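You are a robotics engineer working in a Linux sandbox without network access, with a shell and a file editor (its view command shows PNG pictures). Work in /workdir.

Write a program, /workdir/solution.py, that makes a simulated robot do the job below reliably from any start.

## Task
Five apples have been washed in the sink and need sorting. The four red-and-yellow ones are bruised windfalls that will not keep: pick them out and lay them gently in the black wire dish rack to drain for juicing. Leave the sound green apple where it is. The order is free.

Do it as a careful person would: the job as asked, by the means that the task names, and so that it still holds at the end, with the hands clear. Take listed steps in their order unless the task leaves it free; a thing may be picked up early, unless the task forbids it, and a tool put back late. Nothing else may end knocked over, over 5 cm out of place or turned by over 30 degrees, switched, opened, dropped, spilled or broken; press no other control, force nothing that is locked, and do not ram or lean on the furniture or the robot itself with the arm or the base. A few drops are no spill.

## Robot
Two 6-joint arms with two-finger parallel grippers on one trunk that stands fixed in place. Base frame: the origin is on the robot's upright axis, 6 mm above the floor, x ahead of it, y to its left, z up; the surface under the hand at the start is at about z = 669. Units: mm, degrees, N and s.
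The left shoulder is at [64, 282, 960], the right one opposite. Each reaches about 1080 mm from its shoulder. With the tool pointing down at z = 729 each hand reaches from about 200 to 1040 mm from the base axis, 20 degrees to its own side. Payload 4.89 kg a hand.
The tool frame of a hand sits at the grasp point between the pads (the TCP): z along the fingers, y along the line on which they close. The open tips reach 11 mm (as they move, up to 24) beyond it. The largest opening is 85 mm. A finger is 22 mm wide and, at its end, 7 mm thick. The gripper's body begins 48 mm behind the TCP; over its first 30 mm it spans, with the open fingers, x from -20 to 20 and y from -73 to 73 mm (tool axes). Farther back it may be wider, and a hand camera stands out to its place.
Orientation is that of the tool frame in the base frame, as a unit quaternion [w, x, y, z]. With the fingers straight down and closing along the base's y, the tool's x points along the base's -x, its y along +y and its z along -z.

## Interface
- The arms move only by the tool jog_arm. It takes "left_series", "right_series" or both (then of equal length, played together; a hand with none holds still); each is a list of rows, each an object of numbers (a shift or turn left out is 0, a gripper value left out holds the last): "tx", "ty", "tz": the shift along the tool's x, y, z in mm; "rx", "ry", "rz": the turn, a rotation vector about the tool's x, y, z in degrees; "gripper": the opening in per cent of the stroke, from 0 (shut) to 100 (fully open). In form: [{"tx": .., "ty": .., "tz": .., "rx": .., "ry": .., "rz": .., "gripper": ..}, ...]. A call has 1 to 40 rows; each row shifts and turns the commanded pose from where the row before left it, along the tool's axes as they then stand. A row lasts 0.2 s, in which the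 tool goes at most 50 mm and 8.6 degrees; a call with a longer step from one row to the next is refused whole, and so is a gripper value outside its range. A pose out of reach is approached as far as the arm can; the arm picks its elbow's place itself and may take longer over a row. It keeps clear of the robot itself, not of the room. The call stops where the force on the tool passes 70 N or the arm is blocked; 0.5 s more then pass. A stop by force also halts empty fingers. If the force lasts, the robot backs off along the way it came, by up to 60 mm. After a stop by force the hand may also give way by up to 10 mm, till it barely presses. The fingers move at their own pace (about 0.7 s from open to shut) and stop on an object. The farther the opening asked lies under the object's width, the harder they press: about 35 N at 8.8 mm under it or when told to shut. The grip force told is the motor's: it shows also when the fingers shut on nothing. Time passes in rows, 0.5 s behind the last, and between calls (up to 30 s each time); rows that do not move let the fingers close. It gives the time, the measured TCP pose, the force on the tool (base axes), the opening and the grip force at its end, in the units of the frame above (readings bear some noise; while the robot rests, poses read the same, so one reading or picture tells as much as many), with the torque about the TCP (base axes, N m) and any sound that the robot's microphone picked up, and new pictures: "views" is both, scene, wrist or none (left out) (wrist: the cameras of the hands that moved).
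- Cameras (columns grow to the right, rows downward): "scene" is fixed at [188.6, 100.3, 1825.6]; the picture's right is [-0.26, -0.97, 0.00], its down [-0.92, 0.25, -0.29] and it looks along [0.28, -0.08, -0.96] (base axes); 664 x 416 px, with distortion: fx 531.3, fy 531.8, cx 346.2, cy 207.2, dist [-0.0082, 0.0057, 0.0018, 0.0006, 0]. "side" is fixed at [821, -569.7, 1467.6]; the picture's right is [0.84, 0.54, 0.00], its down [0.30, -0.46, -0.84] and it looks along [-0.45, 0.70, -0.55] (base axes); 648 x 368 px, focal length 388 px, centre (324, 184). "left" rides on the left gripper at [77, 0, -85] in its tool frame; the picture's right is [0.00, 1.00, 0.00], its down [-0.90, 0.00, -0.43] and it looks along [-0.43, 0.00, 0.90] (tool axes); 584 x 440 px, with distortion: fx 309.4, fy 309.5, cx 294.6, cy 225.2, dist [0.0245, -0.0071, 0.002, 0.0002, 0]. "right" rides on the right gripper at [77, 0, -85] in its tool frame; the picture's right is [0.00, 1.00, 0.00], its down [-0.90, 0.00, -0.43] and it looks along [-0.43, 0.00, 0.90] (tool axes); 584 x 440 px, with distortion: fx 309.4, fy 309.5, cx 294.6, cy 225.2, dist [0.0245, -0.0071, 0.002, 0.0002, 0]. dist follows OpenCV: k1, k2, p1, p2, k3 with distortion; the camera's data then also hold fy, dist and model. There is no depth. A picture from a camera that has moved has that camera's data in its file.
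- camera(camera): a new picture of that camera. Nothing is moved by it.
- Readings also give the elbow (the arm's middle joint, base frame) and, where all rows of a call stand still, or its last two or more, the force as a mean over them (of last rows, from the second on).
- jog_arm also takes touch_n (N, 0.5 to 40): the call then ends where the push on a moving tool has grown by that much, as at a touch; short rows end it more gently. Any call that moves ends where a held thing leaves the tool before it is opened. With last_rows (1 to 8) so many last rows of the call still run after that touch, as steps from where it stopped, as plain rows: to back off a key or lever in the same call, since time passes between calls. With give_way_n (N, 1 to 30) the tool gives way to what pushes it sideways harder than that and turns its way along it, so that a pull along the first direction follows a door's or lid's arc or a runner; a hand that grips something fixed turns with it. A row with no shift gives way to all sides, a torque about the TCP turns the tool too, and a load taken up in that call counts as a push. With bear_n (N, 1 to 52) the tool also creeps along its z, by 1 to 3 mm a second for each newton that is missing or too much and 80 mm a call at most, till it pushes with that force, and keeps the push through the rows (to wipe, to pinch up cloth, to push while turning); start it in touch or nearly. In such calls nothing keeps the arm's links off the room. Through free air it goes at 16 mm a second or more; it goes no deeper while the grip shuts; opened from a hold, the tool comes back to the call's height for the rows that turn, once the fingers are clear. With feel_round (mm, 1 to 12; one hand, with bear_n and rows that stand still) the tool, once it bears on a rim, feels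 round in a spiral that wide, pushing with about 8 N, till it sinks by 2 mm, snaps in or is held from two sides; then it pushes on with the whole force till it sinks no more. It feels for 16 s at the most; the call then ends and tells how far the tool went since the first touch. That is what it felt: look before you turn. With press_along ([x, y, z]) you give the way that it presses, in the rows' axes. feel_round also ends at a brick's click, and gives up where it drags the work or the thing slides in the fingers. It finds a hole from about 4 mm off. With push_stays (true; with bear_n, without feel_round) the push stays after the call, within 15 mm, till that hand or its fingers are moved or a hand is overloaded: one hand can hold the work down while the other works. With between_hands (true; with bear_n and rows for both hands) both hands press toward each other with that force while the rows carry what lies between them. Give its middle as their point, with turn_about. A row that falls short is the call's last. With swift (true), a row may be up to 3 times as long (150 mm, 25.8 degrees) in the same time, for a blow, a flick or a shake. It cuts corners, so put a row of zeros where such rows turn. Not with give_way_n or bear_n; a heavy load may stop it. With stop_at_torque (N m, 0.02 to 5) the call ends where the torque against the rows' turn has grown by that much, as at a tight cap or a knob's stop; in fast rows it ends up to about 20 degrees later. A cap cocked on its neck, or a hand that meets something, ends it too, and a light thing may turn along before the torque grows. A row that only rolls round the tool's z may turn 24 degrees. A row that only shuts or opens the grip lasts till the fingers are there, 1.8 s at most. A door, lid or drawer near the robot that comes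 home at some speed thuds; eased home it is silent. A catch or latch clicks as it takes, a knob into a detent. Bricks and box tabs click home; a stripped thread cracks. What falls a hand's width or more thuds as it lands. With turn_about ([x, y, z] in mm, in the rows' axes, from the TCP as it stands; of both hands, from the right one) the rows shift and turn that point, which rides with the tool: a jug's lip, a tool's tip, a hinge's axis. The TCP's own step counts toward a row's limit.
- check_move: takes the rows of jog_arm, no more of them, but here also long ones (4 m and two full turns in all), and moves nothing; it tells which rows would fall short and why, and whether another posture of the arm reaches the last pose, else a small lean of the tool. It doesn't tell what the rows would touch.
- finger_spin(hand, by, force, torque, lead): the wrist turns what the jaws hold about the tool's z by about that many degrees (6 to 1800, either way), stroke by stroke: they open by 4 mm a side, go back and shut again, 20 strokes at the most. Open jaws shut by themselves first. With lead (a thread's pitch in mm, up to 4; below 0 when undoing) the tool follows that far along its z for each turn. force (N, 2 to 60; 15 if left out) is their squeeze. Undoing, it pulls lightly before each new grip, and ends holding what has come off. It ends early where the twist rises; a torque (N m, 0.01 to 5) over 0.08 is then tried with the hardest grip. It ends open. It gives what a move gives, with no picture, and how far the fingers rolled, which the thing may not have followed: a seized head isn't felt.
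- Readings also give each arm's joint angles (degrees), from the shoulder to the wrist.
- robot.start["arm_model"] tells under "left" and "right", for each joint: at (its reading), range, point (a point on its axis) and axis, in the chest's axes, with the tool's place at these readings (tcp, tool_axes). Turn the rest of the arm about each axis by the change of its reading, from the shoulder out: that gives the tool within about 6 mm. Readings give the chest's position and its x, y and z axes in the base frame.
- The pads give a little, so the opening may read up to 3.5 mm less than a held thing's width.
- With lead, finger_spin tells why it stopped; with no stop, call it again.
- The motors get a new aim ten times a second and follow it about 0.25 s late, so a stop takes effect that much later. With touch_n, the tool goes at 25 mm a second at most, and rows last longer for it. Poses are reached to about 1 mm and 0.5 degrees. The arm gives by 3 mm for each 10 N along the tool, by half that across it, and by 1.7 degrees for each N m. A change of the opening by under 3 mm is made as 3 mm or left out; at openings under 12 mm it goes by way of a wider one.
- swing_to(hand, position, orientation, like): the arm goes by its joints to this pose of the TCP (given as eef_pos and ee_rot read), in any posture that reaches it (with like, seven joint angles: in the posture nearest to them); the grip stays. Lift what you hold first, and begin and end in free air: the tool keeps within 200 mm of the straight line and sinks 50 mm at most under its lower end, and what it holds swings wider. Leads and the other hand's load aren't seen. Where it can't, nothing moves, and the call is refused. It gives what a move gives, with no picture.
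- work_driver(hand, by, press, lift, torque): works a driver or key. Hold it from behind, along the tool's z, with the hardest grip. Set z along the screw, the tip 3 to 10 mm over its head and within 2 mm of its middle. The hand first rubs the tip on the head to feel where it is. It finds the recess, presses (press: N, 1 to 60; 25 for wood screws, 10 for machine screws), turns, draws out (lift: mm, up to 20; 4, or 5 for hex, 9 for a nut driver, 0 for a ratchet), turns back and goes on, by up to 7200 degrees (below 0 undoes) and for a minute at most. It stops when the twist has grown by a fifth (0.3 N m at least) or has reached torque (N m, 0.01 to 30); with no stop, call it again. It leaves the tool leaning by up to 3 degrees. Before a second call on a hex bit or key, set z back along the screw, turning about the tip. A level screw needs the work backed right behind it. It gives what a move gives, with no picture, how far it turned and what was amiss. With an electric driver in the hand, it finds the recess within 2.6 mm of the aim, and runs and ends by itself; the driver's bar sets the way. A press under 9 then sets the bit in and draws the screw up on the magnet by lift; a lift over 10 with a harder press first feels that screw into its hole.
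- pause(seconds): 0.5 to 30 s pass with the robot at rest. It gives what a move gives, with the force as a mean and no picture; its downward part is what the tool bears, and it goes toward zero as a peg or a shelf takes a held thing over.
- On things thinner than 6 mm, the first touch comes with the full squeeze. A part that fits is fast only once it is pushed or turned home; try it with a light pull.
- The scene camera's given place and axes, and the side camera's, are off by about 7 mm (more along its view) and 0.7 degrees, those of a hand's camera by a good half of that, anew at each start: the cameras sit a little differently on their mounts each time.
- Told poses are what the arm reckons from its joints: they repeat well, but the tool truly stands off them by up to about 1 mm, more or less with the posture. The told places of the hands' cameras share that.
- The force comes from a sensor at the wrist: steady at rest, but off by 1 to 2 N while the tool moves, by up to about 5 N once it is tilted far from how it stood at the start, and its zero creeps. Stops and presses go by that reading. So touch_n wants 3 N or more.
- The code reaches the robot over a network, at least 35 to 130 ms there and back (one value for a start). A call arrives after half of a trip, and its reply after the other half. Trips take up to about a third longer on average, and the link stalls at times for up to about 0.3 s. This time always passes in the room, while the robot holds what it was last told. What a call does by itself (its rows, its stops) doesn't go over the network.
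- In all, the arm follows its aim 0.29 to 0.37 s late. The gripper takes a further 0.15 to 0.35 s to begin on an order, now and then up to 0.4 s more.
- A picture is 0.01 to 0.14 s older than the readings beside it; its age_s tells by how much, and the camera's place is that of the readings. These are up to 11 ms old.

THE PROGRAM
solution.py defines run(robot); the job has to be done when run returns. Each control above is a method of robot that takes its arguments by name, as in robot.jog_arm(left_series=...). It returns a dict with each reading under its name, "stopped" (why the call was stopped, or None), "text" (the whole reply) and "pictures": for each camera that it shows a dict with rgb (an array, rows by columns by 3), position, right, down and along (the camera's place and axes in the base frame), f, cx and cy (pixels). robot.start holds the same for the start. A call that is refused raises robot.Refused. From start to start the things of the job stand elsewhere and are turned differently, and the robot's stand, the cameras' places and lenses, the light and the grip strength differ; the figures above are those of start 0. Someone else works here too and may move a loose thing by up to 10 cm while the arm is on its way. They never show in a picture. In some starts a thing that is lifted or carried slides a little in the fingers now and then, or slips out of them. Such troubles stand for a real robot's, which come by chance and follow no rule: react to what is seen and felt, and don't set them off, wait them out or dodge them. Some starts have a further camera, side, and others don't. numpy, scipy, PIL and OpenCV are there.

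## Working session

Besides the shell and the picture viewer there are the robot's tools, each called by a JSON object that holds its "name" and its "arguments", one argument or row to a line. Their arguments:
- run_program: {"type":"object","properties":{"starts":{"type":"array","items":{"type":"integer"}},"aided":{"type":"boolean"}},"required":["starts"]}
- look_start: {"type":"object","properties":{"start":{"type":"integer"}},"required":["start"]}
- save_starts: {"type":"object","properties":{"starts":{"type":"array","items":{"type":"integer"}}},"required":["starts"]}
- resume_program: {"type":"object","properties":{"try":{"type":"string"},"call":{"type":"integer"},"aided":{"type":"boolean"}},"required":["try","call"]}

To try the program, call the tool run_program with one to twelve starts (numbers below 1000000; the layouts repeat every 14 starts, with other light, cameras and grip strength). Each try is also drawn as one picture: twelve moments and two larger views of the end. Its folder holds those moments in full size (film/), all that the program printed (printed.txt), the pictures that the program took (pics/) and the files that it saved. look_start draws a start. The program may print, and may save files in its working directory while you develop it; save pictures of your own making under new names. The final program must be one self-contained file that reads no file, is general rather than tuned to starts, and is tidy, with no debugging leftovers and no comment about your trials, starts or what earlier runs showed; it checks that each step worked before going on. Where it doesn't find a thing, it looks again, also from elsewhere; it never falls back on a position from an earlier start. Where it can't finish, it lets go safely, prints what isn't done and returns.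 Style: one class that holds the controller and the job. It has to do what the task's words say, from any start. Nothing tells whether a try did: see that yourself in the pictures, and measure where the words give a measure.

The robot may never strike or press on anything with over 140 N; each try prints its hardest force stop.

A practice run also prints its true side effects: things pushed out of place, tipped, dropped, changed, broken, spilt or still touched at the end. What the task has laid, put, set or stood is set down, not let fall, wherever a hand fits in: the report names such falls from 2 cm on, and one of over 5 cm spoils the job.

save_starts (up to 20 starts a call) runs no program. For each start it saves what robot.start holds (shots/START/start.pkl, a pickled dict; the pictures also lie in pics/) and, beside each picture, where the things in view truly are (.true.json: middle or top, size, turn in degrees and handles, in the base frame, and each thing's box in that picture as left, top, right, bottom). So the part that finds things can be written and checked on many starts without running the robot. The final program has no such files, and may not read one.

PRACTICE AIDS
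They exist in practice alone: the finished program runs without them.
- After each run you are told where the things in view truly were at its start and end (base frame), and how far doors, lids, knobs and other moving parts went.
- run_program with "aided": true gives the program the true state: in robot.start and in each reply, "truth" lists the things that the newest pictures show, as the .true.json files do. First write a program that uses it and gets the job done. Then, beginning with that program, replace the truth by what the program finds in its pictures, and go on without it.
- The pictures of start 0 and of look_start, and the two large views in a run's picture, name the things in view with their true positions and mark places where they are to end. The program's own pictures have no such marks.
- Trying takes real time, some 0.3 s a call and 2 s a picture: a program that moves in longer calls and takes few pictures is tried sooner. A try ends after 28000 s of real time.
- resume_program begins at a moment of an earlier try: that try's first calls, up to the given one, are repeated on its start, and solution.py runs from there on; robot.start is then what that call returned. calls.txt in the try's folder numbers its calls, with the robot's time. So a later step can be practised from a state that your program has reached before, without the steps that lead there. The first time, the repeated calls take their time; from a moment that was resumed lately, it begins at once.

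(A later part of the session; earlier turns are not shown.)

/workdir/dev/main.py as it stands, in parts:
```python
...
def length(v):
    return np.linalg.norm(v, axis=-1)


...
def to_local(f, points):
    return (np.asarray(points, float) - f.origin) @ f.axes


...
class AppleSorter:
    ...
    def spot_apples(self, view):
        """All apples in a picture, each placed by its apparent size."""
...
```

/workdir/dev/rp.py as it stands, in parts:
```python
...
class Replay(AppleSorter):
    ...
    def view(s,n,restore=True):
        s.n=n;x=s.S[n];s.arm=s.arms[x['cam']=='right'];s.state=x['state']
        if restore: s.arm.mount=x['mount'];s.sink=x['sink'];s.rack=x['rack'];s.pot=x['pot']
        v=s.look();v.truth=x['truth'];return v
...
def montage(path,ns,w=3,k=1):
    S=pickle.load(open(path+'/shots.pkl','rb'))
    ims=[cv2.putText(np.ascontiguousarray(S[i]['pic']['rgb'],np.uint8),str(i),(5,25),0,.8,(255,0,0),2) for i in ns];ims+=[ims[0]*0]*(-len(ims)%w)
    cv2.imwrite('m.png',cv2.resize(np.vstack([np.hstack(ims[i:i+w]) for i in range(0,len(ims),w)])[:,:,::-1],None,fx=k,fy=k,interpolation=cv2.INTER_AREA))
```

```bash
cd /workdir/dev && sed -n 330,900p main.py
```

```text
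        return False

    # ------------------------------------------------------------------ finding the rack

    @staticmethod
    def rack_wires():
        """Points along the rack's wires and the wires' directions there."""
        wires = []
        for s in (-1, 1):
            for t in np.linspace(-1, 1, 13):
                wires += [(RACK_FLOOR * [t, 0, 1], RACK_FLOOR * [t, s, 1]),
                          (RACK_FLOOR * [t, s, 1], RACK_RIM * [t, s, 1])]
            for t in np.linspace(-1, 1, 7):
                wires += [(RACK_FLOOR * [0, t, 1], RACK_FLOOR * [s, t, 1]),
                          (RACK_FLOOR * [s, t, 1], RACK_RIM * [s, t, 1])]
            wires += 2 * [(RACK_RIM * [-0.9, s, 1], RACK_RIM * [0.9, s, 1]),
                          (RACK_RIM * [s, -0.85, 1], RACK_RIM * [s, 0.85, 1])]
            wires += [(np.array([x, PRONG_Y + s * PRONG_HALF, 0]), np.array([x, PRONG_Y, PRONG_TOP]))
                      for x in PRONG_X]
        points, directions = [], []
        for a, b in wires:
            count = int(length(b - a) / 11)
            points += [a + (b - a) * (i + 0.5) / count for i in range(count)]
            directions += [unit(b - a)] * count
        return np.array(points), np.array(directions)

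    def rack_match(self, views, rack):
        """How strongly the pictures show thin dark lines where this rack has its wires."""
        points = to_base(rack, self.wires[0])
        return np.mean([np.clip(sample(v.lines, self.project(v, points)) / 0.2, -1, 1) for v in views])

    def snap_rack(self, views, rack, reaches=(6, 5, 4, 3, 2), calibrate=False):
        """Pulls the rack's wires onto the nearest dark lines; can correct the camera's mount with it."""
        points, directions = self.wires
        for reach in reaches:
            offsets = np.linspace(-reach, reach, 8 * reach + 1)
            pairs = []
            for view in views:
                pixels = self.project(view, to_base(rack, points))
                normal = unit(self.project(view, to_base(rack, points + directions)) - pixels)[:, ::-1] * [1, -1]
                dark = sample(view.lines, pixels[:, None] + offsets[:, None] * normal[:, None])
                peak = dark.max(1, keepdims=True)
                good = (peak[:, 0] > 0.06) & (np.maximum(dark[:, 0], dark[:, -1]) < 0.85 * peak[:, 0])
                near = np.abs(offsets - offsets[dark.argmax(1), None]) < 2
                weight = (near * np.maximum(dark - 0.7 * peak, 0))[good]
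                shift = weight @ offsets / weight.sum(1)
                pairs.append((view, points[good], pixels[good] + shift[:, None] * normal[good], normal[good]))

            def misses(x, start=rack, pairs=pairs):
                if calibrate:
                    self.arm.mount = x[6:].copy()
                moved = nudged(start, x)
                return np.concatenate([((self.project(v, to_base(moved, p)) - seen) * n).sum(1)
                                       for v, p, seen, n in pairs]
                                      + [0.05 * x[:6], MOUNT_STIFFNESS * self.arm.mount])

            x = np.r_[np.zeros(6), self.arm.mount] if calibrate else np.zeros(6)
            for _ in range(4 if calibrate else 2):
                slopes = np.array([misses(x + 0.01 * e) for e in np.eye(len(x))])
                miss = misses(x)
                weight = 1 / np.sqrt(1 + (3 * miss / reach) ** 2)
                x = x - np.linalg.lstsq((100 * (slopes - miss) * weight).T, miss * weight, rcond=None)[0]
            if calibrate:
                self.arm.mount = x[6:]
            rack = nudged(rack, x)
        return rack

    def rack_guesses(self, view, height):
        """The few best places and turns for the rack's floor grid in one picture."""
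        cell, half = 3.0, 70
        span = np.arange(-600, 600, cell)
        corner = np.r_[self.eye(view).origin[:2], height]
        plan = sample(view.lines, self.project(view, corner + grid(span, span, [0]))).reshape(len(span), -1)
        plan = cv2.GaussianBlur(np.clip(plan, -0.2, 0.2), (0, 0), 0.7)
        floor = np.r_[grid(np.linspace(-1, 1, 13), np.linspace(-1, 1, 80), [0]),
                      grid(np.linspace(-1, 1, 100), np.linspace(-1, 1, 7), [0])] * RACK_FLOOR
        guesses = []
        for yaw in range(0, 180, 2):
            stamp = np.zeros((2 * half + 1, 2 * half + 1), np.float32)
            cells = np.rint(floor @ turn(yaw * UP).T / cell).astype(int) + half
            stamp[cells[:, 0], cells[:, 1]] = 1
            _, score, _, (j, i) = cv2.minMaxLoc(cv2.matchTemplate(plan, stamp, cv2.TM_CCORR))
            guesses.append((score, frame(corner + [span[i + half], span[j + half], 0], turn(yaw * UP))))
        return [rack for _, rack in sorted(guesses, key=lambda g: -g[0])[:3]]

    def search_rack(self, views, height, known=()):
        """Finds the rack afresh. Its grid repeats, so a fit is also tried a mesh further and turned round."""
        def best(guesses):
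            fits = [self.snap_rack(views, guess) for guess in guesses]
            return max(((self.rack_match(views, fit), fit) for fit in fits), key=lambda f: f[0])

        score, rack = best([*known, *(self.snap_rack([v], g) for v in views for g in self.rack_guesses(v, height))])
        steps = [np.r_[step * RACK_FLOOR / [6, 3, 1], 0, 0, 0] for step in grid([-1, 0, 1], [-1, 0, 1], [0])]
        for _ in range(6):
            better, other = best([nudged(rack, s if s.any() else HALF_TURN) for s in steps])
            if better < score + 0.003:
                break
            score, rack = better, other
        return rack

    def calibrate(self, views):
        """Finds how the camera sits on its hand, such that all views show the rack in one place; returns the rack."""
        self.arm.mount = np.zeros(6)
        corners = grid([-1, 1], [-1, 1], [0, 1]) * RACK_RIM
        seen = []
        for view in views:
            rack = facing(self.search_rack([view], self.rack.origin[2], [self.rack]), self.rack)
            seen.append(self.project(view, to_base(rack, corners)))

        def misses(x):
            self.arm.mount = x[6:]
            shown = [self.project(view, to_base(nudged(self.rack, x), corners)) for view in views]
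            return np.r_[np.ravel(np.subtract(shown, seen)), MOUNT_STIFFNESS * x[6:]]

        x = least_squares(misses, np.zeros(12)).x
        self.arm.mount = x[6:]
        return self.snap_rack(views, nudged(self.rack, x), calibrate=True)

    def fit_pot(self, views):
        """The cutlery pot's frame in the rack's: the body that covers most dark and least pale."""
        evidence = []
        for view in views:
            dark = np.clip((0.42 - view.solid) / 0.12, -1, 1)
            evidence.append(np.where(dark > 0, dark * np.clip((0.1 - view.colour) / 0.05, -0.5, 1), dark)[::2, ::2])
        signs = grid([-1, 1], [-1, 1])
        hull = np.array([[*(s * (half - cut)), z] for half, z in ((POT_FOOT, 0), (POT_TOP, POT_HEIGHT))
                         for s in signs for cut in ([10, 0], [0, 10])])

        def place(x, y, yaw):
            return frame([x, y, 0], turn(yaw * UP))

        def cover(spot):
            total = 0.0
            for view, gain in zip(views, evidence):
                pixels = self.project(view, to_base(self.rack, to_base(place(*spot), hull)))
                shape = np.zeros(gain.shape, np.uint8)
                cv2.fillConvexPoly(shape, cv2.convexHull(np.clip(4 * pixels, -2e4, 2e4).astype(np.int32)), 1, shift=3)
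                total += gain[shape > 0].sum()
            return total

        spot = max(grid(np.arange(-120, 121, 20), np.arange(-80, 81, 20), [0, 90]), key=cover)
        spot = max(spot + grid([-8, 0, 8], [-8, 0, 8], np.arange(-75, 91, 15)), key=cover)
        for step in (4, 4, 2, 1):
            spot = max(spot + step * grid([-1, 0, 1], [-1, 0, 1], [-1.5, 0, 1.5]), key=cover)
        return place(*spot)

    # ------------------------------------------------------------------ room for hand and arm

    @staticmethod
    def hand_balls(opening, laden):
        """Balls (x, y, z, radius) in the tool's frame that cover its load, fingers, links, camera and body."""
        y = opening / 2
        tip = np.sqrt(57 ** 2 - (y - 4) ** 2) - 31.5
        half = [(x, y + 6, tip - back, 6.5) for x in (-5.5, 5.5) for back in (5, 16, 27, 38)]
        half += [(x, y + 5, tip - 45, 8) for x in (-12, 12)]
        half += [(x, *joint, 10) for x in (-9, 9) for joint in np.linspace([y + 21, tip - 54], [60, -87], 3)]
        half += [(0, 20, -70, 22), (0, 12, -90, 30), (-48, 8, -91, 13), (-48, 8, -116, 13)]
        middle = [(0, 0, 0, APPLE_RADIUS - 4)] if laden else []
        middle += [(85, 0, -102, 22), (55, 0, -120, 14)] + [(0, 0, z, 40) for z in range(-125, -251, -25)]
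        return np.r_[half, np.array(half) * [1, -1, 1, 1], middle]

    @staticmethod
    def arm_shape(arm, poses):
        """For each pose: the arm's joints in the room, the hand's roll, and the margin to the arm's limits."""
        axes = attitude(poses[:, 3:])
        wrist = poses[:, :3] - TOOL_LENGTH * axes[:, :, 2]
        offset = wrist - arm.base
        heading = np.arctan2(offset[:, 1], offset[:, 0]) + arm.sign * np.arcsin(
            WRIST_SIDE / np.maximum(length(offset[:, :2]), WRIST_SIDE))
        left = np.c_[-np.sin(heading), np.cos(heading), 0 * heading]
        side, link = arm.sign * left, unit(np.cross(axes[:, :, 2], left))
        shoulder = arm.base - WRIST_SIDE * side
        knuckle = wrist - WRIST_LINK * link
        span, out = length(knuckle - shoulder), unit(knuckle - shoulder)
        along = np.minimum((span ** 2 + UPPER_ARM ** 2 - FOREARM ** 2) / (2 * span), UPPER_ARM)[:, None]
        elbow = shoulder + along * out + np.sqrt(UPPER_ARM ** 2 - along ** 2) * np.cross(out, left)
        roll = np.degrees(np.arctan2(-(axes[:, :, 1] * link).sum(1), -(axes[:, :, 0] * link).sum(1)))
        margin = np.min([span - 160, UPPER_ARM + FOREARM - 9 - span, 2 * (165 - np.abs(roll))], 0)
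        return SimpleNamespace(axes=axes, wrist=wrist, link=link, knuckle=knuckle, side=side, shoulder=shoulder,
                               elbow=elbow, heading=np.degrees(heading), roll=roll, margin=margin)

    @staticmethod
    def inside_basin(p):
        """For points in the sink's frame: how far they are inside a basin's walls."""
        *half, corner = (np.interp(p[..., 2], BASIN_LEVELS, sizes) for sizes in BASIN_WALL)
        return -np.minimum(*(rounded_box(q[..., :2], np.stack(half, -1), corner) for q in (p, p - OTHER_DRAIN)))

    def in_rack(self, points):
        p = to_local(self.rack, points)
        return (rounded_box(p[..., :2], RACK_FLOOR[:2], 0) < 0) & (p[..., 2] > 0)

    def in_bay(self, points):
        p = to_local(self.rack, points) - BAY_MIDDLE
        return self.in_rack(points) & (rounded_box(p[..., :2], BAY_HALF, 0) < 0)

    def altitude(self, middles):
        """How far apples would have to sink to lie in the rack, on the counter or in a basin."""
        p = to_local(self.sink, middles)
        x, y, z = np.moveaxis(p, -1, 0)
        height = np.where(self.inside_basin(p) > 0, z, z - BASIN_DEPTH)
        height = np.where((x > COUNTER_FRONT) & (x < COUNTER_BACK) & (y < COUNTER_END), height, 1e3)
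        return np.where(self.in_rack(middles), to_local(self.rack, middles)[..., 2], height) - APPLE_REST

    def sink_gap(self, points):
        p = to_local(self.sink, points)
        wall, above = self.inside_basin(p), p[..., 2] - BASIN_DEPTH
        gap = np.where(above > 0, np.hypot(np.maximum(wall, 0), above), np.minimum(wall, p[..., 2]))
        corner = length(np.maximum((BACK_CORNER - p) * [1, 1, -1], 0))
        return np.min([gap, corner, COUNTER_BACK - p[..., 0]], 0)

    def tap_gap(self, points):
        arc = to_base(self.sink, TAP + SPOUT_ARC @ [TAP_WAY, UP])
        return np.min([line_gap(points, a, b) for a, b in zip(arc, arc[1:])], 0) - 27

    def rack_gap(self, points):
        p = to_local(self.rack, points)
        x, y, z = np.moveaxis(p, -1, 0)
        half = (RACK_FLOOR + (RACK_RIM - RACK_FLOOR) * np.clip(p[..., 2:] / RACK_RIM[2], 0, 1))[..., :2]
        outside = rounded_box(p[..., :2], half, 10)
        walls = np.hypot(outside, z - np.clip(z, 0, RACK_RIM[2])) - 3
        floor = np.hypot(np.maximum(outside, 0), z) - 1.5
        flank = line_gap(np.stack([np.abs(y - PRONG_Y), z], -1), np.array([0, PRONG_TOP]), np.array([PRONG_HALF, 0]))
        prongs = np.hypot(flank, x - np.clip(x, PRONG_X[0], PRONG_X[-1])) - 1.5
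        q = to_local(self.pot, p)
        half = POT_FOOT + (POT_TOP - POT_FOOT) * np.clip(q[..., 2:] / POT_HEIGHT, 0, 1)
        pot = np.hypot(np.maximum(rounded_box(q[..., :2], half, 12), 0), z - np.clip(z, 0, POT_HEIGHT)) - 4
        return np.min([walls, floor, prongs, pot], 0)

    @staticmethod
    def apple_gap(points, middles):
        gaps = [length(points - middle) - APPLE_RADIUS for middle in middles]
        return np.min(gaps, 0) if gaps else np.full(points.shape[:-1], 1e3)

    def room(self, arm, poses, opening, apples, laden=False):
        """For each pose: the least gap that hand and arm leave to anything, and to the arm's limits."""
        balls, shape = self.hand_balls(opening, laden), self.arm_shape(arm, poses)
        idle = next(a for a in self.arms if a is not arm)
        other = self.arm_shape(idle, idle.rest[None])
        hand = poses[:, None, :3] + np.einsum("nij,kj->nki", shape.axes, balls[:, :3])
        links = np.stack([shape.wrist - d * shape.link for d in (0, 40, 80, 120)]
                         + [shape.knuckle + d * shape.side for d in (40, 80, 120, 160)]
                         + [shape.knuckle + 130 * shape.side + s * (shape.elbow - shape.knuckle)
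                            for s in (-0.1, 0.1, 0.2, 0.3, 0.5, 0.7, 0.9)]
                         + [shape.shoulder + s * (shape.elbow - shape.shoulder) for s in (0.25, 0.5, 0.75, 1)], 1)
        points = np.concatenate([hand, links], 1)
        radii = np.r_[balls[:, 3], np.full(links.shape[1], LINK_RADIUS)]
        things = [self.sink_gap(points), self.rack_gap(points), self.apple_gap(points, apples), self.tap_gap(points),
                  line_gap(points, other.shoulder, other.elbow) - 90]
        gaps = [np.min(things, 0) - radii, line_gap(links, other.knuckle, idle.rest[:3]) - 70 - LINK_RADIUS,
                line_gap(hand, shape.shoulder[:, None], shape.elbow[:, None]) - 85 - balls[:, 3],
                3 * (self.rack_gap(shape.shoulder[:, None]) - SHOULDER_RADIUS), shape.margin[:, None]]
        return np.concatenate(gaps, 1).min(1)

    # ------------------------------------------------------------------ planning

    def other_apples(self, middle=None):
        """The middles of the lying apples, but for the one at this place."""
        return [a.at for a in self.apples if middle is None or length(a.at - middle) > APPLE_RADIUS]

    def strain(self, arm, poses, opening, apples):
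        """For each pose: a cost that grows as the way in to it gets tight; BARRED if there is no way."""
< truncated lines 262-298 >
...    if sum(self.in_bay(spot) for spot in spots) == count:
                return windfalls[:count], spots
        count = sum(not self.in_rack(at) for at in windfalls)
        return windfalls[:count], self.free_spots(count, windfalls[count:] + green)

    def plan(self, windfalls, spots):
        """Pairs the windfalls with places, arms and stances, and returns the transfer to make next."""
        tilt = 0.3 * length(self.leans[:, None] - self.leans)

        def best_by_lean(arm, middle, opening, apples):
            poses = self.poses_around(middle)
            cost = self.strain(arm, poses, opening, apples).reshape(len(self.leans), -1)
            return cost.min(1), poses.reshape(*cost.shape, 6)[np.arange(len(cost)), cost.argmin(1)]

        staying = [at for at in self.other_apples() if self.apple_gap(at, windfalls) > 0]
        options = {}
        for arm in self.arms:
            grips = [best_by_lean(arm, at, OPEN, self.other_apples(at)) for at in windfalls]
            lays = [best_by_lean(arm, at, 2 * APPLE_RADIUS + RELEASE, staying) for at in spots]
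            for (i, (grip_cost, grip)), (j, (lay_cost, lay)) in product(enumerate(grips), enumerate(lays)):
                cost = grip_cost[:, None] + lay_cost + tilt + (arm is not self.arm)
                a, b = np.unravel_index(cost.argmin(), cost.shape)
                if (i, j) not in options or cost[a, b] < options[i, j].cost:
                    options[i, j] = SimpleNamespace(cost=cost[a, b], tight=lay_cost[b], arm=arm,
                                                    grip=grip[a], lay=lay[b])
        table = np.reshape([option.cost for option in options.values()], (len(windfalls), len(spots)))
        chosen = [options[pair] for pair in zip(*linear_sum_assignment(np.minimum(table, BARRED)))
                  if options[pair].cost < BARRED]
        if not chosen:
            raise RuntimeError("there is no room to take a windfall to the rack")
        return min(chosen, key=lambda o: (not self.in_rack(o.grip[:3]), o.arm is not self.arm, -o.tight))

    def plan_lay(self, wanted):
        """The best pose to lay the held apple down, upright and near the wanted pose if that is still good."""
        apples = self.other_apples()
        spots = self.free_spots(WINDFALLS, apples)
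        if spots:
            poses = np.concatenate([self.poses_around(spot, self.held.middle) for spot in spots])
            cost = (self.strain(self.arm, poses, self.reading("grip_width") + RELEASE, apples)
                    + 0.3 * length(poses[:, 3:5] - self.held.grip[3:5]) + 0.05 * length(poses[:, :3] - wanted[:3])
                    + 0.5 * (poses[:, 5] != wanted[5]) + 30 * ~self.in_bay(poses[:, :3]))
            if cost.min() < BARRED:
                return poses[cost.argmin()]
        raise RuntimeError("the hand finds no room in the rack")

    # ------------------------------------------------------------------ moving

    def reading(self, name):
        return self.state[f"{self.arm.name}_{name}"]

    def tool(self):
        return frame(self.reading("eef_pos"), Rotation.from_quat(np.roll(self.reading("ee_rot"), -1)).as_matrix())

    def pose(self):
        tool = self.tool()
        *_, z, w = Rotation.from_matrix(tool.axes @ FINGERS_DOWN).as_quat()
        yaw = np.degrees(2 * np.arctan2(z, w))
        lean = Rotation.from_matrix(turn(-yaw * UP) @ tool.axes @ FINGERS_DOWN).as_rotvec(degrees=True)
        return np.r_[tool.origin, lean[:2], yaw]

    def holding(self):
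        return self.reading("grip_force") > 2 and 1.4 * APPLE_RADIUS < self.reading("grip_width") < OPEN - 2

    def jog(self, rows, **options):
        try:
            self.state = self.robot.jog_arm(**{f"{self.arm.name}_series": rows}, **options)
        except self.robot.Refused as refusal:
            raise RuntimeError(f"a move was refused ({refusal})") from refusal

    def set_opening(self, width):
        self.opening = float(np.clip(width, 0, STROKE))
        self.jog([{"gripper": 100 * self.opening / STROKE}])

    def tighten(self):
        """Closes the fingers a step further while their grip is slack; tells whether they hold an apple."""
        for squeeze in (SQUEEZE, SQUEEZE, SQUEEZE + 3):
            width, force = self.reading("grip_width"), self.reading("grip_force")
            slack = force < LEAST_GRIP or width - self.opening < SQUEEZE - 2 or self.state["stopped"]
            if slack and width > 1.4 * APPLE_RADIUS:
                self.set_opening(width - squeeze)
        return self.holding()

    def trace(self, corners, step):
        """Poses a row apart from the hand through the corners; the wrist never winds up."""
        corners = np.array([self.pose(), *corners])
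        heading = self.arm_shape(self.arm, corners).heading
        corners[:, 5] = heading + (corners[:, 5] - heading + 180) % 360 - 180
        way = [corners[:1]]
        for a, b in zip(corners, corners[1:]):
            count = int(max(length(b[:3] - a[:3]) / step, (length(b[3:5] - a[3:5]) + abs(b[5] - a[5])) / 8)) + 1
            way.append(np.linspace(a, b, count + 1)[1:])
        return np.concatenate(way)

    def glide(self, goal, step, **options):
        """Moves the hand straight to a pose, keeping hold of its apple; tells whether it got there."""
        for _ in range(5):
            if self.held and not self.tighten():
                raise RuntimeError("the windfall slipped from the fingers")
            way = self.trace([goal] * 3, step)[:41]
            axes = attitude(way[:, 3:])
            shifts = np.einsum("ni,nij->nj", np.diff(way[:, :3], axis=0), axes[:-1])
            turns = Rotation.from_matrix(axes[:-1].transpose(0, 2, 1) @ axes[1:]).as_rotvec(degrees=True)
            rows = np.c_[shifts, turns].round(4).tolist()
            self.jog([dict(zip(("tx", "ty", "tz", "rx", "ry", "rz"), row)) for row in rows], **options)
            stop, tool = self.state["stopped"], self.tool()
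            if stop and "left the tool" not in stop:
                return False
            if not stop and length(tool.origin - goal[:3]) < 5 and np.allclose(tool.axes, attitude(goal[3:]), atol=0.1):
                return True
        return False

    def travel(self, goal):
        """Takes the hand through free air to a pose, by the simplest route that leaves room."""
        start = self.pose()
        opening, apples = self.reading("grip_width"), self.other_apples()
        ends = self.room(self.arm, np.array([start, goal]), opening, apples, bool(self.held))
        hubs = [[], *([np.r_[to_base(self.sink, [-60, 60, 0]), p[3:]]] for p in (start, goal))]
        routes = []
        for extra, rise, sink, hub in product((0, 80, 180), (True, False), (True, False), hubs):
            height = self.rack.origin[2] + POT_HEIGHT + 65 + extra
            low = [p for p in [start] * rise + hub + [goal] * sink if p[2] < height]
            corners = [np.r_[p[:2], height, p[3:]] for p in low] + [goal]
            room = self.room(self.arm, self.trace(corners, 15), opening, apples, bool(self.held)).min()
            routes.append((room, corners))
            if room > min(25, *ends) - 1:
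                break
        room, corners = max(routes, key=lambda route: route[0])
        if room < min(3, *ends) - 1:
            raise RuntimeError("the hand finds no free route")
        if not all(self.glide(corner, 30 if self.held else 45) for corner in corners):
            raise RuntimeError(f"a move ended early ({self.state['stopped'] or 'out of reach'})")

    def use(self, arm):
        """Lets the working arm rest and goes on with the given one."""
        if arm is not self.arm:
            self.travel(self.arm.rest)
            self.arm = arm
        if not arm.calibrated:
            self.measure_rack()

    # ------------------------------------------------------------------ looking round

    def look_at(self, spot, distance, lean=(0, 15), roll=None):
        """A picture of a spot, taken as nearly in the wanted stance as there is room for."""
        if roll is None:
            roll = np.clip(self.arm_shape(self.arm, self.pose()[None]).roll, -90, 90)
        poses = self.poses_around(spot, HAND_CAMERA + distance * VIEW_LINE)
        room = self.room(self.arm, poses, STROKE, [], laden=True)
        cost = length(poses[:, 3:5] - lean) + 0.2 * np.abs(self.arm_shape(self.arm, poses).roll - roll)
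        best = np.argmin(cost + 5 * np.maximum(25 - room, 0))
        if room[best] > 10:
            self.travel(poses[best])
        return self.look()

    def measure_scene(self):
        """Finds sink and rack from high above, from as many places as it takes, then measures them closely."""
        views = []
        for x, y, yaw in ((450, 230, 0), (450, -70, 0), (520, 80, -60),
                          (380, 60, 40), (540, 330, 30), (400, -160, -30)):
            if not self.glide(np.array([x, y, ABOVE_ALL, 0, 12, yaw]), 45):
                continue
            views.append(self.look())
            apples = self.triangulate_apples(views)
            self.sink = self.fit_sink(views, apples) if len(apples) >= 2 else None
            if self.sink:
                self.rack = self.search_rack(views, self.sink.origin[2] + BASIN_DEPTH + RACK_FEET)
                if self.rack_match(views, self.rack) > 0.25:
                    break
        else:
            raise RuntimeError("the sink with the apples and the rack were not both found")
        self.pot = self.fit_pot(views)
        views += self.measure_rack()
        views.append(self.look_at(self.sink.origin, 500, roll=30))
        apples = self.triangulate_apples(views)
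        if len(apples) >= 2:
            self.sink = self.fit_sink(views, apples) or self.sink

    def measure_rack(self):
        """Measures rack and pot from three sides; a hand's first such round also tells how its camera sits."""
        for distance in (380, 450, 340):
            views = [self.look_at(self.rack.origin, distance, lean, roll)
                     for lean, roll in (((-10, 5), -75), ((0, 25), 0), ((10, 5), 75))]
            known = self.rack if self.arm.calibrated else self.calibrate(views)
            rack = self.search_rack(views, known.origin[2], [known])
            plausible = length(MOUNT_STIFFNESS * self.arm.mount) < 3.5
            if plausible and self.rack_match(views, rack) > (0.25 if self.arm.calibrated else 0.4):
                self.rack = facing(rack, known) if any(arm.calibrated for arm in self.arms) else rack
                self.arm.calibrated = True
                self.pot = self.fit_pot(views)
                return views
        raise RuntimeError("the rack was not found again")

    def rack_stays(self, view):
        """Whether a picture shows the rack where it was; a slight shift is taken over."""
        rack = facing(self.search_rack([view], self.rack.origin[2], [self.rack]), self.rack)
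        corners = grid([-1, 1], [-1, 1], [0]) * RACK_FLOOR
        shift = length(to_base(rack, corners) - to_base(self.rack, corners)).max()
        stays = shift < 10 and self.rack_match([view], rack) > 0.15
        if stays:
            self.rack = rack
        return stays

    def survey(self):
        """Finds all apples afresh: in the rack, in the basin and, while one is missing, all around."""
        view = self.look_at(to_base(self.rack, BAY_MIDDLE / 2), 380)
        views = [view] if self.rack_stays(view) else self.measure_rack()
        self.apples = []
        for view in views:
            self.note_apples(view)
        for spot, lean, roll in (([0, 0, 0], (0, 15), None), ([0, 60, 0], (20, 15), 0), ([0, 0, 0], (0, 5), -70),
                                 ([-130, 300, BASIN_DEPTH], (0, 15), 0), ([170, 280, BASIN_DEPTH], (0, 15), 0),
                                 (OTHER_DRAIN, (0, 5), 0)):
            self.note_apples(self.look_at(to_base(self.sink, spot), 470, lean, roll))
            if sum(not a.green for a in self.apples) >= WINDFALLS and any(a.green for a in self.apples):
                break

    # ------------------------------------------------------------------ the job

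    def pick(self, grip):
        """Goes in to a windfall, looking at it twice on the way, grips it lightly and lifts it out."""
        self.set_opening(OPEN)
        self.travel(backed(grip, RUN_IN))
        for back in (55, 0):
            seen = [a.at for a in self.note_apples(self.look()) if not a.green and length(a.at - grip[:3]) < 20]
            if not seen:
                raise RuntimeError("the windfall is no longer where it was")
            grip = np.r_[seen[0], grip[3:]]
            if self.strain(self.arm, grip[None], OPEN - 4, self.other_apples(seen[0]))[0] >= BARRED:
                raise RuntimeError("the way in to the windfall is no longer free")
            lined_up = backed(grip, length(self.tool().origin - grip[:3]))
            if not (self.glide(lined_up, 5, touch_n=4) and self.glide(backed(grip, back), 5, touch_n=4)):
                self.dead_ends.append(grip)
                raise RuntimeError("the hand met something on its way in to the windfall")
        self.set_opening(2 * APPLE_RADIUS - 1)
        if not self.tighten():
            raise RuntimeError("the fingers closed on nothing")
        self.apples = [a for a in self.apples if length(a.at - grip[:3]) > APPLE_RADIUS]
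        self.held = SimpleNamespace(grip=grip, middle=np.zeros(3), first_seen=None)
        self.note_apples(self.look())
        if not self.glide(backed(grip, RUN_IN), 15):
            raise RuntimeError("the hand was stopped as it lifted the windfall")

    def held_altitude(self):
        return float(self.altitude(to_base(self.tool(), self.held.middle)))

    def set_down(self, pose):
        """Lowers the held apple until its weight is borne and lets go; False if it is stopped higher up."""
        hangs_free = self.glide(backed(pose, 20), 5, touch_n=4) and self.glide(backed(pose, 3), 1.5, touch_n=3)
        if not self.holding():
            raise RuntimeError("the windfall slipped from the fingers")
        self.note_apples(self.look())
        if self.held_altitude() > 12:
            return False
        if hangs_free:
            still = [{"tz": 0.0}] * 3
            self.jog(still)
            hanging = self.reading("mean force")[2]
            for _ in range(12):
                self.jog([{"tz": 1.0}] + still)
                if self.state["stopped"] or self.reading("mean force")[2] > hanging + 1:
                    break
        self.let_go()
        return True

    def let_go(self):
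        """Opens the fingers a little and draws the hand back."""
        self.set_opening(max(self.reading("grip_width"), 2 * APPLE_RADIUS - 2) + RELEASE)
        self.held = None
        self.withdraw()

    def withdraw(self):
        """Draws a hand that is down in a basin or the rack back along its axis."""
        pose = self.pose()
        way = min(RUN_IN - float(self.altitude(pose[:3])) / -self.tool().axes[2, 2], RUN_IN)
```

```bash
cd /workdir/dev && sed -n 588,632p main.py; echo ......; sed -n 896,993p main.py; echo ......; cat log.py; cat ed.py
```

```text
    def strain(self, arm, poses, opening, apples):
        """For each pose: a cost that grows as the way in to it gets tight; BARRED if there is no way."""
        cost = 0.04 * length(poses[:, 3:5]) + (self.arm_shape(arm, poses).roll / 200) ** 2
        for failed in self.dead_ends:
            twist = (poses[:, 3:] - failed[3:] + 180) % 360 - 180
            cost += 15 * (length(poses[:, :3] - failed[:3]) < 20) * np.exp(-(length(twist) / 30) ** 2)
        for back in (0, 15, 40, 70, 100, RUN_IN):
            live = np.flatnonzero(cost < BARRED)
            if live.size:
                room = self.room(arm, backed(poses[live], back), opening, apples, laden=back > 0)
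                cost[live] += np.where(room > -2, 10 * np.exp(-room / 4) + np.exp(-room / 15), BARRED)
        return np.minimum(cost, BARRED)

    def poses_around(self, middle, in_hand=(0.0, 0.0, 0.0)):
        """One pose for each stance, with a point of the tool's frame at the given place."""
        return np.c_[middle - attitude(self.stances) @ in_hand, self.stances]

    def off_berth(self, points):
        return length(to_local(self.rack, points)[..., None, :2] - BERTHS).min(-1)

    def free_spots(self, count, apples):
        """Up to so many places in the rack that are clear of these apples and of each other."""
        places = to_base(self.rack, grid(range(-114, 115), range(-80, 81), [APPLE_REST]))
        places = places[self.rack_gap(places + 6 * UP) > APPLE_RADIUS + 4]
        places = places[np.argsort(self.off_berth(places) + 1e3 * ~self.in_bay(places))]
        spots = []
        for _ in range(count):
            places = places[self.apple_gap(places, apples + spots) > APPLE_RADIUS + 3]
            spots += list(places[:1])
        return spots

    def open_work(self):
        """The windfalls to move and the places for them; one that lies awkwardly in the rack is laid anew."""
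        windfalls = sorted((a.at for a in self.apples if not a.green),
                           key=lambda at: (self.in_rack(at), self.in_bay(at), -self.off_berth(at)))
        green = [a.at for a in self.apples if a.green]
        for count in range(sum(not self.in_bay(at) for at in windfalls), len(windfalls) + 1):
            spots = self.free_spots(count, windfalls[count:] + green)
            if sum(self.in_bay(spot) for spot in spots) == count:
                return windfalls[:count], spots
        count = sum(not self.in_rack(at) for at in windfalls)
        return windfalls[:count], self.free_spots(count, windfalls[count:] + green)

    def plan(self, windfalls, spots):
......

    def withdraw(self):
        """Draws a hand that is down in a basin or the rack back along its axis."""
        pose = self.pose()
        way = min(RUN_IN - float(self.altitude(pose[:3])) / -self.tool().axes[2, 2], RUN_IN)
        if way > 10:
            self.glide(backed(pose, min(way, 45)), 5, touch_n=10)
            self.glide(backed(pose, way), 20)

    def place(self, lay):
        """Carries the held apple over the rack, makes sure of the place there and lays it down."""
        for was_blocked in [False] + 4 * [True]:
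            self.travel(backed(lay, RUN_IN))
            views = [self.look()]
            if was_blocked or not self.rack_stays(views[0]):
                self.apples = [a for a in self.apples if not self.in_rack(a.at)]
                views = self.measure_rack()
            for view in views:
                self.note_apples(view)
            lay = self.plan_lay(lay)
            self.travel(backed(lay, RUN_IN))
            if self.set_down(lay):
                return
            self.dead_ends.append(lay)
            self.withdraw()
        raise RuntimeError("the windfall could not be lowered into the rack")

    def recover(self):
        """Frees the hand after a failed step; an apple that it still holds goes back where it came from."""
        if self.held and self.tighten():
            home = shifted(self.held.grip, -attitude(self.held.grip[3:]) @ self.held.middle)
            self.withdraw()
            self.travel(backed(home, RUN_IN))
            if not self.set_down(home):
                raise RuntimeError("the windfall could not be put back")
        elif self.reading("grip_width") < OPEN - 2:
            self.let_go()
        else:
            self.withdraw()

    def raise_hands(self):
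        """Lifts both hands clear of everything, and the second one on to its rest."""
        for arm in reversed(self.arms):
            self.arm = arm
            start = self.pose()
            corners = [np.r_[start[:2], max(start[2], ABOVE_ALL), start[3:]]]
            if arm is not self.arms[0]:
                corners.append(arm.rest)
            if not all(self.glide(corner, 45) for corner in corners):
                raise RuntimeError(f"the {arm.name} hand could not be raised")

    def sort_apples(self):
        """Moves one windfall after the other; a fresh survey after each shows what is left to do."""
        self.raise_hands()
        self.measure_scene()
        setbacks = 0
        for _ in range(5 * WINDFALLS):
            try:
                if setbacks:
                    self.recover()
                self.survey()
                windfalls, spots = self.open_work()
                if not windfalls or setbacks > 6:
                    return
                transfer = self.plan(windfalls, spots)
                self.use(transfer.arm)
                self.pick(transfer.grip)
                self.place(transfer.lay)
                setbacks = 0
            except RuntimeError as trouble:
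                print(f"Trying again: {trouble}.")
                setbacks += 1

    def retire(self):
        """Takes the hand away; an apple that it still holds is first set down on what is right under it."""
        if not self.holding():
            self.held = None
        if self.held and self.held_altitude() < 3 * BASIN_DEPTH:
            self.glide(shifted(self.pose(), -self.held_altitude() * UP), 5, touch_n=3)
            self.let_go()
        if self.pot:
            self.travel(self.arm.rest)

    def run(self):
        for part in (self.sort_apples, self.retire):
            try:
                part()
            except RuntimeError as trouble:
                print(f"Stopped: {trouble}.")
        laid = sum(not a.green and bool(self.in_rack(a.at)) for a in self.apples)
        if laid >= WINDFALLS:
            print("Done: the four windfalls lie in the dish rack.")
        else:
            print(f"Not done: {WINDFALLS - laid} of the {WINDFALLS} windfalls were not seen in the dish rack.")


def run(robot):
    AppleSorter(robot).run()
......


import pickle, time
np.set_printoptions(precision=1, suppress=True, linewidth=220)
LOG=open('log.txt','w')
def say(*a): print(*a,file=LOG,flush=True)
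class Spy:
    def __init__(s, r): s.r=r; s.start=r.start; s.Refused=r.Refused; s.shots=[]; s.truth=[]
    def jog_arm(s, **k): return s.r.jog_arm(**k)
    def pause(s, **k): return s.r.pause(**k)
    def camera(s, camera):
        r=s.r.camera(camera=camera); s.truth=r.get('truth') or []
        s.shots.append(dict(cam=camera,pic=r['pictures'][camera],truth=s.truth,keys=list(r))); return r
class Logged(AppleSorter):
    def look(s):
        v=super().look(); v.truth=s.robot.truth; v.n=len(s.robot.shots)-1
        s.robot.shots[-1].update(state={k:x for k,x in s.state.items() if k!='pictures'},mount=s.arm.mount.copy(),sink=s.sink,rack=s.rack,pot=s.pot,held=bool(s.held))
        return v
    def terr(s,v,at):
        t=np.array([t['centre'] for t in v.truth if 'apple' in t['name']]).reshape(-1,3)
        return at-t[length(t-at).argmin()]-[0,0,4.5] if len(t) else ''
    def rerr(s,v):
        tr=[t for t in v.truth if 'top' in t and 'rack' in t['name']]; r=s.rack
        yaw=np.degrees(np.arctan2(r.axes[1,0],r.axes[0,0]))
        return np.r_[r.origin,yaw,np.degrees(np.arccos(r.axes[2,2]))],(np.r_[to_base(r,[60,0,0])-tr[0]['top'],(yaw-tr[0]['yaw']+180)%360-180] if tr else '')
    def note_apples(s,v):
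        r=super().note_apples(v)
        say('   pic',v.n,' '.join(f"{'G' if a.green else 'w'}{a.at.round()}{s.terr(v,a.at)}/{a.whole:.2f}/{length(a.at-a.eye)/a.distance:.2f}" for a in r))
        if s.held: say('     held',s.held.middle,s.held.first_seen,'alt',round(s.held_altitude(),1),s.terr(v,to_base(s.tool(),s.held.middle)))
        return r
    def glide(s,c,step,**o):
        r=super().glide(c,step,**o)
        say(f"  {s.state['clock']} {s.arm.name[0]} go",step,c,s.pose()[:3]-c[:3],s.reading('wrist_force'),s.reading('grip_width'),s.reading('grip_force'),'' if r else f"!!SHORT {str(s.state['stopped'])[:70]}")
        if not r and step>2: print('SHORT',s.state['clock'],step,str(s.state['stopped'])[:60])
        return r
    def jog(s,rows,**o):
        super().jog(rows,**o)
        if 'left the' in str(s.state['stopped']): print('SLIDE',s.state['clock'],s.reading('grip_width'),s.reading('grip_force')); say('SLIDE',s.reading('eef_pos'),s.reading('grip_width'),s.reading('grip_force'))
        if 'tx' not in rows[0]: say('    jog',{k:round(x,1) for k,x in rows[0].items()},s.reading('eef_pos'),s.state.get(s.arm.name+'_mean force'),s.reading('grip_width'),s.reading('grip_force'),s.state['stopped'] or '')
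        for k in s.state:
            if 'sound' in k and s.state[k]: say('SOUND',s.state[k]); print('SOUND',s.state['clock'],s.state[k])
    def recover(s): say('RECOVER'); super().recover()
    def measure_rack(s):
        v=super().measure_rack(); say(' RACK',*s.rerr(v[1]),round(s.rack_match(v,s.rack),2),'pot',s.pot.origin,'mount',s.arm.mount); return v
    def rack_stays(s,v):
        r=super().rack_stays(v); say('   stays',v.n,r if r else '!!NO',*s.rerr(v),round(s.rack_match([v],s.rack),2))
        if not r: print('NOSTAY',v.n)
        return r
    def plan(s,w,sp):
        o=super().plan(w,sp); say('PLAN',len(w),o.arm.name,round(o.cost,1),o.grip,to_local(s.rack,o.lay[:3]),o.lay[3:]); s.plans+=f'{o.arm.name[0]}{o.cost:.0f} '; return o
    def plan_lay(s,w):
        o=super().plan_lay(w); say(' LAY',to_local(s.rack,o[:3]),o,s.room(s.arm,o[None],73,s.other_apples())); return o
    def fit_sink(s,v,a):
        r=super().fit_sink(v,a); say(' SINK',len(v),len(a),r and (r.origin,np.degrees(np.arctan2(r.axes[1,0],r.axes[0,0])).round(1))); return r
def run(robot):
    a=Logged(Spy(robot)); a.plans=''
    try: a.run()
    finally:
        print('END',a.state['clock'],a.plans,*[to_local(a.rack,x.at)[:2].round().astype(int) for x in a.apples if not x.green])
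        pickle.dump(a.robot.shots,open('shots.pkl','wb'))
s=open('main.py').read()
def rep(a,b,n=1):
    global s
    assert s.count(a)==n,(s.count(a),a)
    s=s.replace(a,b)
def block(start,end,new):
    global s
    i=s.index(start); j=s.index(end,i)
    s=s[:i]+new+s[j:]
def save(): open('main.py','w').write(s)
```

```bash
cd /workdir/dev && cat rp.py; ls ../runs | tail -30; grep -n "held" ../runs/*start117/log.txt | head -40; grep -n "held" ../runs/*start103/log.txt | head -40
```

```text
import pickle,time,sys,glob
from main import *
np.set_printoptions(precision=1,suppress=True,linewidth=200)
START=pickle.load(open('../shots/7/start.pkl','rb'))
class Replay(AppleSorter):
        s.S=pickle.load(open(path+'/shots.pkl','rb'))
        super().__init__(SimpleNamespace(start=START,camera=lambda camera:{'pictures':{camera:s.S[s.n]['pic']}}))
    def view(s,n,restore=True):
        s.n=n;x=s.S[n];s.arm=s.arms[x['cam']=='right'];s.state=x['state']
        if restore: s.arm.mount=x['mount'];s.sink=x['sink'];s.rack=x['rack'];s.pot=x['pot']
        v=s.look();v.truth=x['truth'];return v
    def rerr(s,v,r):
        tr=[t for t in v.truth if 'top' in t and 'rack' in t['name']]
        yaw=np.degrees(np.arctan2(r.axes[1,0],r.axes[0,0]))
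        return np.r_[to_base(r,[60,0,0])-tr[0]['top'],(yaw-tr[0]['yaw']+180)%360-180] if tr else ''
def montage(path,ns,w=3,k=1):
    S=pickle.load(open(path+'/shots.pkl','rb'))
    ims=[cv2.putText(np.ascontiguousarray(S[i]['pic']['rgb'],np.uint8),str(i),(5,25),0,.8,(255,0,0),2) for i in ns];ims+=[ims[0]*0]*(-len(ims)%w)
    cv2.imwrite('m.png',cv2.resize(np.vstack([np.hstack(ims[i:i+w]) for i in range(0,len(ims),w)])[:,:,::-1],None,fx=k,fy=k,interpolation=cv2.INTER_AREA))
006_start9
007_start10
007_start13
007_start27
007_start3
008_start27
009_start100
009_start101
009_start102
009_start103
009_start104
009_start105
009_start36
010_start0
010_start1
010_start13
010_start4
010_start5
011_start106
011_start107
011_start108
011_start109
011_start110
011_start111
011_start112
011_start113
011_start114
011_start115
011_start116
011_start117
39:     held [0. 0. 0.] [ 0.9 -0.7  0.4] alt 0.5 
46:     held [0. 0. 0.] [ 0.9 -0.7  0.4] alt 127.7 
54:     held [0. 0. 0.] [ 0.9 -0.7  0.4] alt 2.9 
81:     held [0. 0. 0.] [ 2.7  0.8 -1.6] alt 0.3 
87:     held [0. 0. 0.] [ 2.7  0.8 -1.6] alt 132.6 
93:     held [-7.   0.  18.2] [ 2.7  0.8 -1.6] alt -13.6 
120:     held [0. 0. 0.] [0.7 0.3 1.2] alt 0.6 
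126:     held [0. 0. 0.] [0.7 0.3 1.2] alt 134.6 
132:     held [0. 0. 0.] [0.7 0.3 1.2] alt 2.9 
160:     held [0. 0. 0.] [0.7 0.7 1.1] alt 0.7 
166:     held [0. 0. 0.] [0.7 0.7 1.1] alt 134.7 
172:     held [0. 0. 0.] [0.7 0.7 1.1] alt 3.3 
37:     held [0. 0. 0.] [ 0.8 -0.1  0.9] alt 0.1 
43:     held [0. 0. 0.] [ 0.8 -0.1  0.9] alt 132.8 
49:     held [0. 0. 0.] [ 0.8 -0.1  0.9] alt 2.8 
74:     held [0. 0. 0.] [ 2.5  1.6 -0.4] alt 0.6 
80:     held [0. 0. 0.] [ 2.5  1.6 -0.4] alt 133.5 
86:     held [-13.3   0.   32.6] [ 2.5  1.6 -0.4] alt -26.4 
110:    jog {'gripper': 77.2} [478.4, -74.1, 699.9] [0.08, 0.92, 1.11] 67.3 2.8 stopped in row 1 (right hand): the held thing left the tool; the commanded pose is now the measured one
113:     held [0. 0. 0.] [0.8 0.2 0.9] alt 0.1 
119:     held [0. 0. 0.] [0.8 0.2 0.9] alt 133.8 
125:     held [0. 0. 0.] [0.8 0.2 0.9] alt 2.8 
152:     held [0. 0. 0.] [-1.3  0.9  3.5] alt 0.2 
158:     held [0. 0. 0.] [-1.3  0.9  3.5] alt 133.3 
164:     held [0. 0. 0.] [-1.3  0.9  3.5] alt 3.1 
```

```bash
cd /workdir/dev && sed -n 76,100p ../runs/011_start117/log.txt | cut -c1-200; sed -n 72,90p ../runs/009_start103/log.txt | cut -c1-200
```

```text
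  173.0 r go 5 [692.2   0.4 760.3   0.  -10.   60. ] [-0.2 -0.2  0.3] [0.2, 0.2, 0.3] 80.3 0.0 
  176.3 r go 5 [697.    8.6 706.7   0.  -10.   60. ] [ 0.  -0.2 -0.2] [-0.1, 0.5, 0.5] 80.3 0.0 
    jog {'gripper': 77.2} [697.0, 8.5, 706.7] [0.01, 0.27, 0.76] 67.3 4.4 
    jog {'gripper': 72.7} [697.0, 8.4, 707.0] [-0.05, 0.1, 1.13] 67.0 15.0 
   pic 20 
     held [0. 0. 0.] [ 2.7  0.8 -1.6] alt 0.3 
  182.1 r go 15 [685.2 -11.7 839.7   0.  -10.   60. ] [-0.   0.  -0.4] [0.0, 0.1, -1.4] 67.0 14.6 
  184.6 r go 30 [ 685.2  -11.7 1026.2    0.3  -10.    59.8] [-0.4 -0.7  0.1] [0.1, 0.7, -1.9] 67.0 14.5 
  188.2 r go 30 [ 496.6  154.7 1028.7    0.   -10.   -30. ] [-0.3  0.6 -0.9] [-0.6, 0.4, -1.3] 67.0 14.5 
   stays 21 True [ 553.7  203.6  859.7 -175.4    0. ]  0.47
   pic 21 w[445. 134. 895.]/1.00/1.01 w[ 561. -164.  707.]/1.00/1.00 w[481. -74. 707.]/0.93/1.01 G[621. -69. 707.]/0.48/0.85
     held [0. 0. 0.] [ 2.7  0.8 -1.6] alt 132.6 
 LAY [42.  57.  35.5] [516.4 143.4 895.2   0.  -10.  -30. ] [6.1]
  193.1 r go 30 [ 496.1  155.1 1028.2    0.   -10.   -30. ] [ 0.3  0.1 -0.4] [-0.6, 0.4, -1.4] 67.0 14.3 
  198.8 r go 5 [513.4 145.1 914.9   0.  -10.  -30. ] [-0.8 -0.1 -0.1] [-0.4, 0.7, -1.2] 67.0 14.7 
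  202.3 r go 1.5 [515.9 143.7 898.2   0.  -10.  -30. ] [ 0.4 -1.4  0.1] [-0.8, 0.8, -1.1] 67.0 14.5 
   pic 22 w[446. 134. 895.]/0.63/0.99
     held [-7.   0.  18.2] [ 2.7  0.8 -1.6] alt -13.6 
    jog {'tz': 0.0} [516.3, 142.4, 898.3] [-0.93, 0.67, -0.85] 67.0 14.5 
    jog {'tz': 1.0} [516.2, 142.6, 897.5] [-0.9, 0.68, -0.86] 67.0 14.4 
    jog {'tz': 1.0} [516.5, 142.5, 896.2] [-0.85, 0.72, -1.1] 67.0 15.1 
    jog {'tz': 1.0} [516.5, 142.5, 895.8] [-0.88, 0.73, -1.15] 67.0 14.4 
    jog {'tz': 1.0} [516.3, 142.7, 895.1] [-0.64, 0.5, 0.45] 67.0 14.9 
    jog {'gripper': 87.1} [516.3, 142.7, 895.1] [-0.7, 0.69, 0.43] 74.9 0.2 
  214.6 r go 5 [509.6 146.6 939.4  -0.1 -10.  -30. ] [-0.1 -0.6 -0.5] [-0.8, 0.4, -0.6] 74.9 0.2 
    jog {'gripper': 72.0} [694.6, 8.0, 700.8] [-0.31, 0.04, 1.47] 66.3 25.3 
   pic 20 
     held [0. 0. 0.] [ 2.5  1.6 -0.4] alt 0.6 
  170.4 r go 15 [683.2 -11.8 833.2   0.  -10.   60. ] [ 0.4  0.6 -1. ] [0.0, 0.2, -1.6] 66.3 24.4 
  173.0 r go 30 [ 683.6  -11.2 1018.6    0.1   -9.7   60.2] [-0.5  0.6 -0.1] [0.1, 0.0, -2.1] 66.3 24.6 
  176.6 r go 30 [ 495.3  154.6 1021.3    0.   -10.   -30. ] [-0.3  0.3 -0.6] [-0.2, 1.0, -2.2] 66.3 24.5 
   stays 21 True [ 553.8  203.3  851.9 -175.6    0.2]  0.47
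   pic 21 w[ 560. -164.  700.]/1.00/1.00 w[446. 136. 887.]/0.98/1.01 w[479. -73. 700.]/0.85/1.01 G[624. -72. 700.]/0.65/0.92
     held [0. 0. 0.] [ 2.5  1.6 -0.4] alt 133.5 
 LAY [42.  57.  35.5] [516.1 143.3 887.3   0.  -10.  -30. ] [6.]
  181.2 r go 30 [ 495.8  155.  1020.3    0.   -10.   -30. ] [ 0.6 -0.2  0.3] [-0.7, 0.9, -2.2] 66.3 24.3 
  187.2 r go 5 [513.1 145.  907.    0.  -10.  -30. ] [0.5 0.8 0.1] [-0.5, 0.1, -1.0] 66.3 23.9 
  190.8 r go 1.5 [515.7 143.6 890.3   0.  -10.  -30. ] [-0.4  0.   0.6] [-0.5, 0.6, -1.1] 66.3 24.9 
   pic 22 w[445. 136. 887.]/0.75/1.01
     held [-13.3   0.   32.6] [ 2.5  1.6 -0.4] alt -26.4 
    jog {'tz': 0.0} [515.4, 143.6, 890.9] [-0.51, 0.42, -1.3] 66.3 24.4 
    jog {'tz': 1.0} [516.2, 143.0, 889.4] [-0.65, 0.07, -0.93] 66.3 24.3 
    jog {'tz': 1.0} [516.2, 143.0, 889.0] [-0.65, 0.03, -0.9] 66.3 24.9 
    jog {'tz': 1.0} [516.3, 143.2, 888.9] [-0.74, 0.22, 2.16] 66.3 24.7 
```

```bash
cd /workdir/dev && cat > tglitch.py <<'E'
from rp import *
for p in ('../runs/011_start117','../runs/009_start103'):
    r=Replay(p)
    for n in (20,21,22):
        v=r.view(n)
        print(p,n,[(to_local(v.tool,a.at).round(1),round(a.whole,2)) for a in r.spot_apples(v)])
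montage('../runs/009_start103',[20,21,22],3,0.7)
E
OMP_NUM_THREADS=1 python3 tglitch.py
```

```text
../runs/011_start117 20 [(array([ 2.7,  0.8, -1.6]), np.float64(0.92))]
../runs/011_start117 21 [(array([ 56.9, -44. , 122.8]), np.float64(1.0)), (array([-153.8, -243.5,  351.8]), np.float64(1.0)), (array([ -40.8, -205. ,  329.3]), np.float64(0.93)), (array([ 3.1,  0.6, -3.2]), np.float64(0.73)), (array([-199.2, -155.5,  430.4]), np.float64(0.48))]
../runs/011_start117 22 [(array([ 56.3, -42.6,  -6.3]), np.float64(0.63)), (array([-4.3,  3.1, 16.6]), np.float64(0.5)), (array([-553.1, -637.7,  665. ]), np.float64(0.45)), (array([-142.4,   75.7,  137.7]), np.float64(0.42))]
../runs/009_start103 20 [(array([1.9, 1.5, 0. ]), np.float64(0.75))]
../runs/009_start103 21 [(array([ 56.4, -40.6, 124.8]), np.float64(1.0)), (array([-155.2, -242.1,  353. ]), np.float64(1.0)), (array([ -42. , -203.9,  333.2]), np.float64(0.88)), (array([ 1.5,  1.3, -1.7]), np.float64(0.7)), (array([-185.9, -142.4,  393. ]), np.float64(0.65))]
../runs/009_start103 22 [(array([ 56.9, -41.5,  -7. ]), np.float64(0.75)), (array([-712.6, -766.3,  820.9]), np.float64(0.57)), (array([-15.9,   4.6,  44.2]), np.float64(0.47)), (array([-163. ,   86.6,  154.1]), np.float64(0.43))]
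```

View /workdir/dev/m.png

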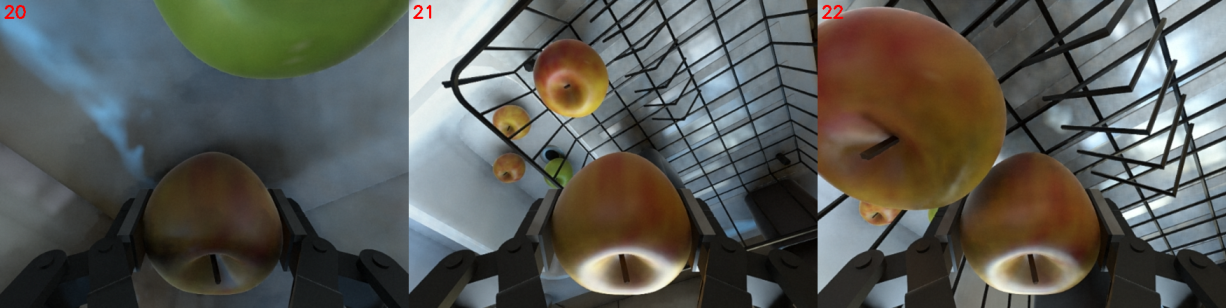

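```bash
cd /workdir/dev && cat > tglitch.py <<'E'
from rp import *
rows=[];tot=0
for p in sorted(glob.glob('../runs/009_*')+glob.glob('../runs/011_*')+glob.glob('../runs/006_*')):
    r=Replay(p)
    for n,x in enumerate(r.S):
        if not x.get('held'): continue
        v=r.view(n); tot+=1
        h=[(to_local(v.tool,a.at).round(1),round(float(a.whole),2)) for a in r.spot_apples(v) if length(to_local(v.tool,a.at))<50]
        if not h: print(p,n,'none')
        for q,w in h:
            rows.append((length(q),w))
            if length(q)>6: print(p,n,q,w)
rows=np.array(rows); print(tot,len(rows),np.percentile(rows[rows[:,0]<6,1],[0,2,5,10,50])*100)
E
OMP_NUM_THREADS=1 python3 tglitch.py
```

```text
Traceback (most recent call last):
  File "/workdir/dev/tglitch.py", line 4, in <module>
    r=Replay(p)
  File "/workdir/dev/rp.py", line 7, in __init__
    s.S=pickle.load(open(path+'/shots.pkl','rb'))
                    ~~~~^^^^^^^^^^^^^^^^^^^^^^^^
FileNotFoundError: [Errno 2] No such file or directory: '../runs/006_start1/shots.pkl'
```

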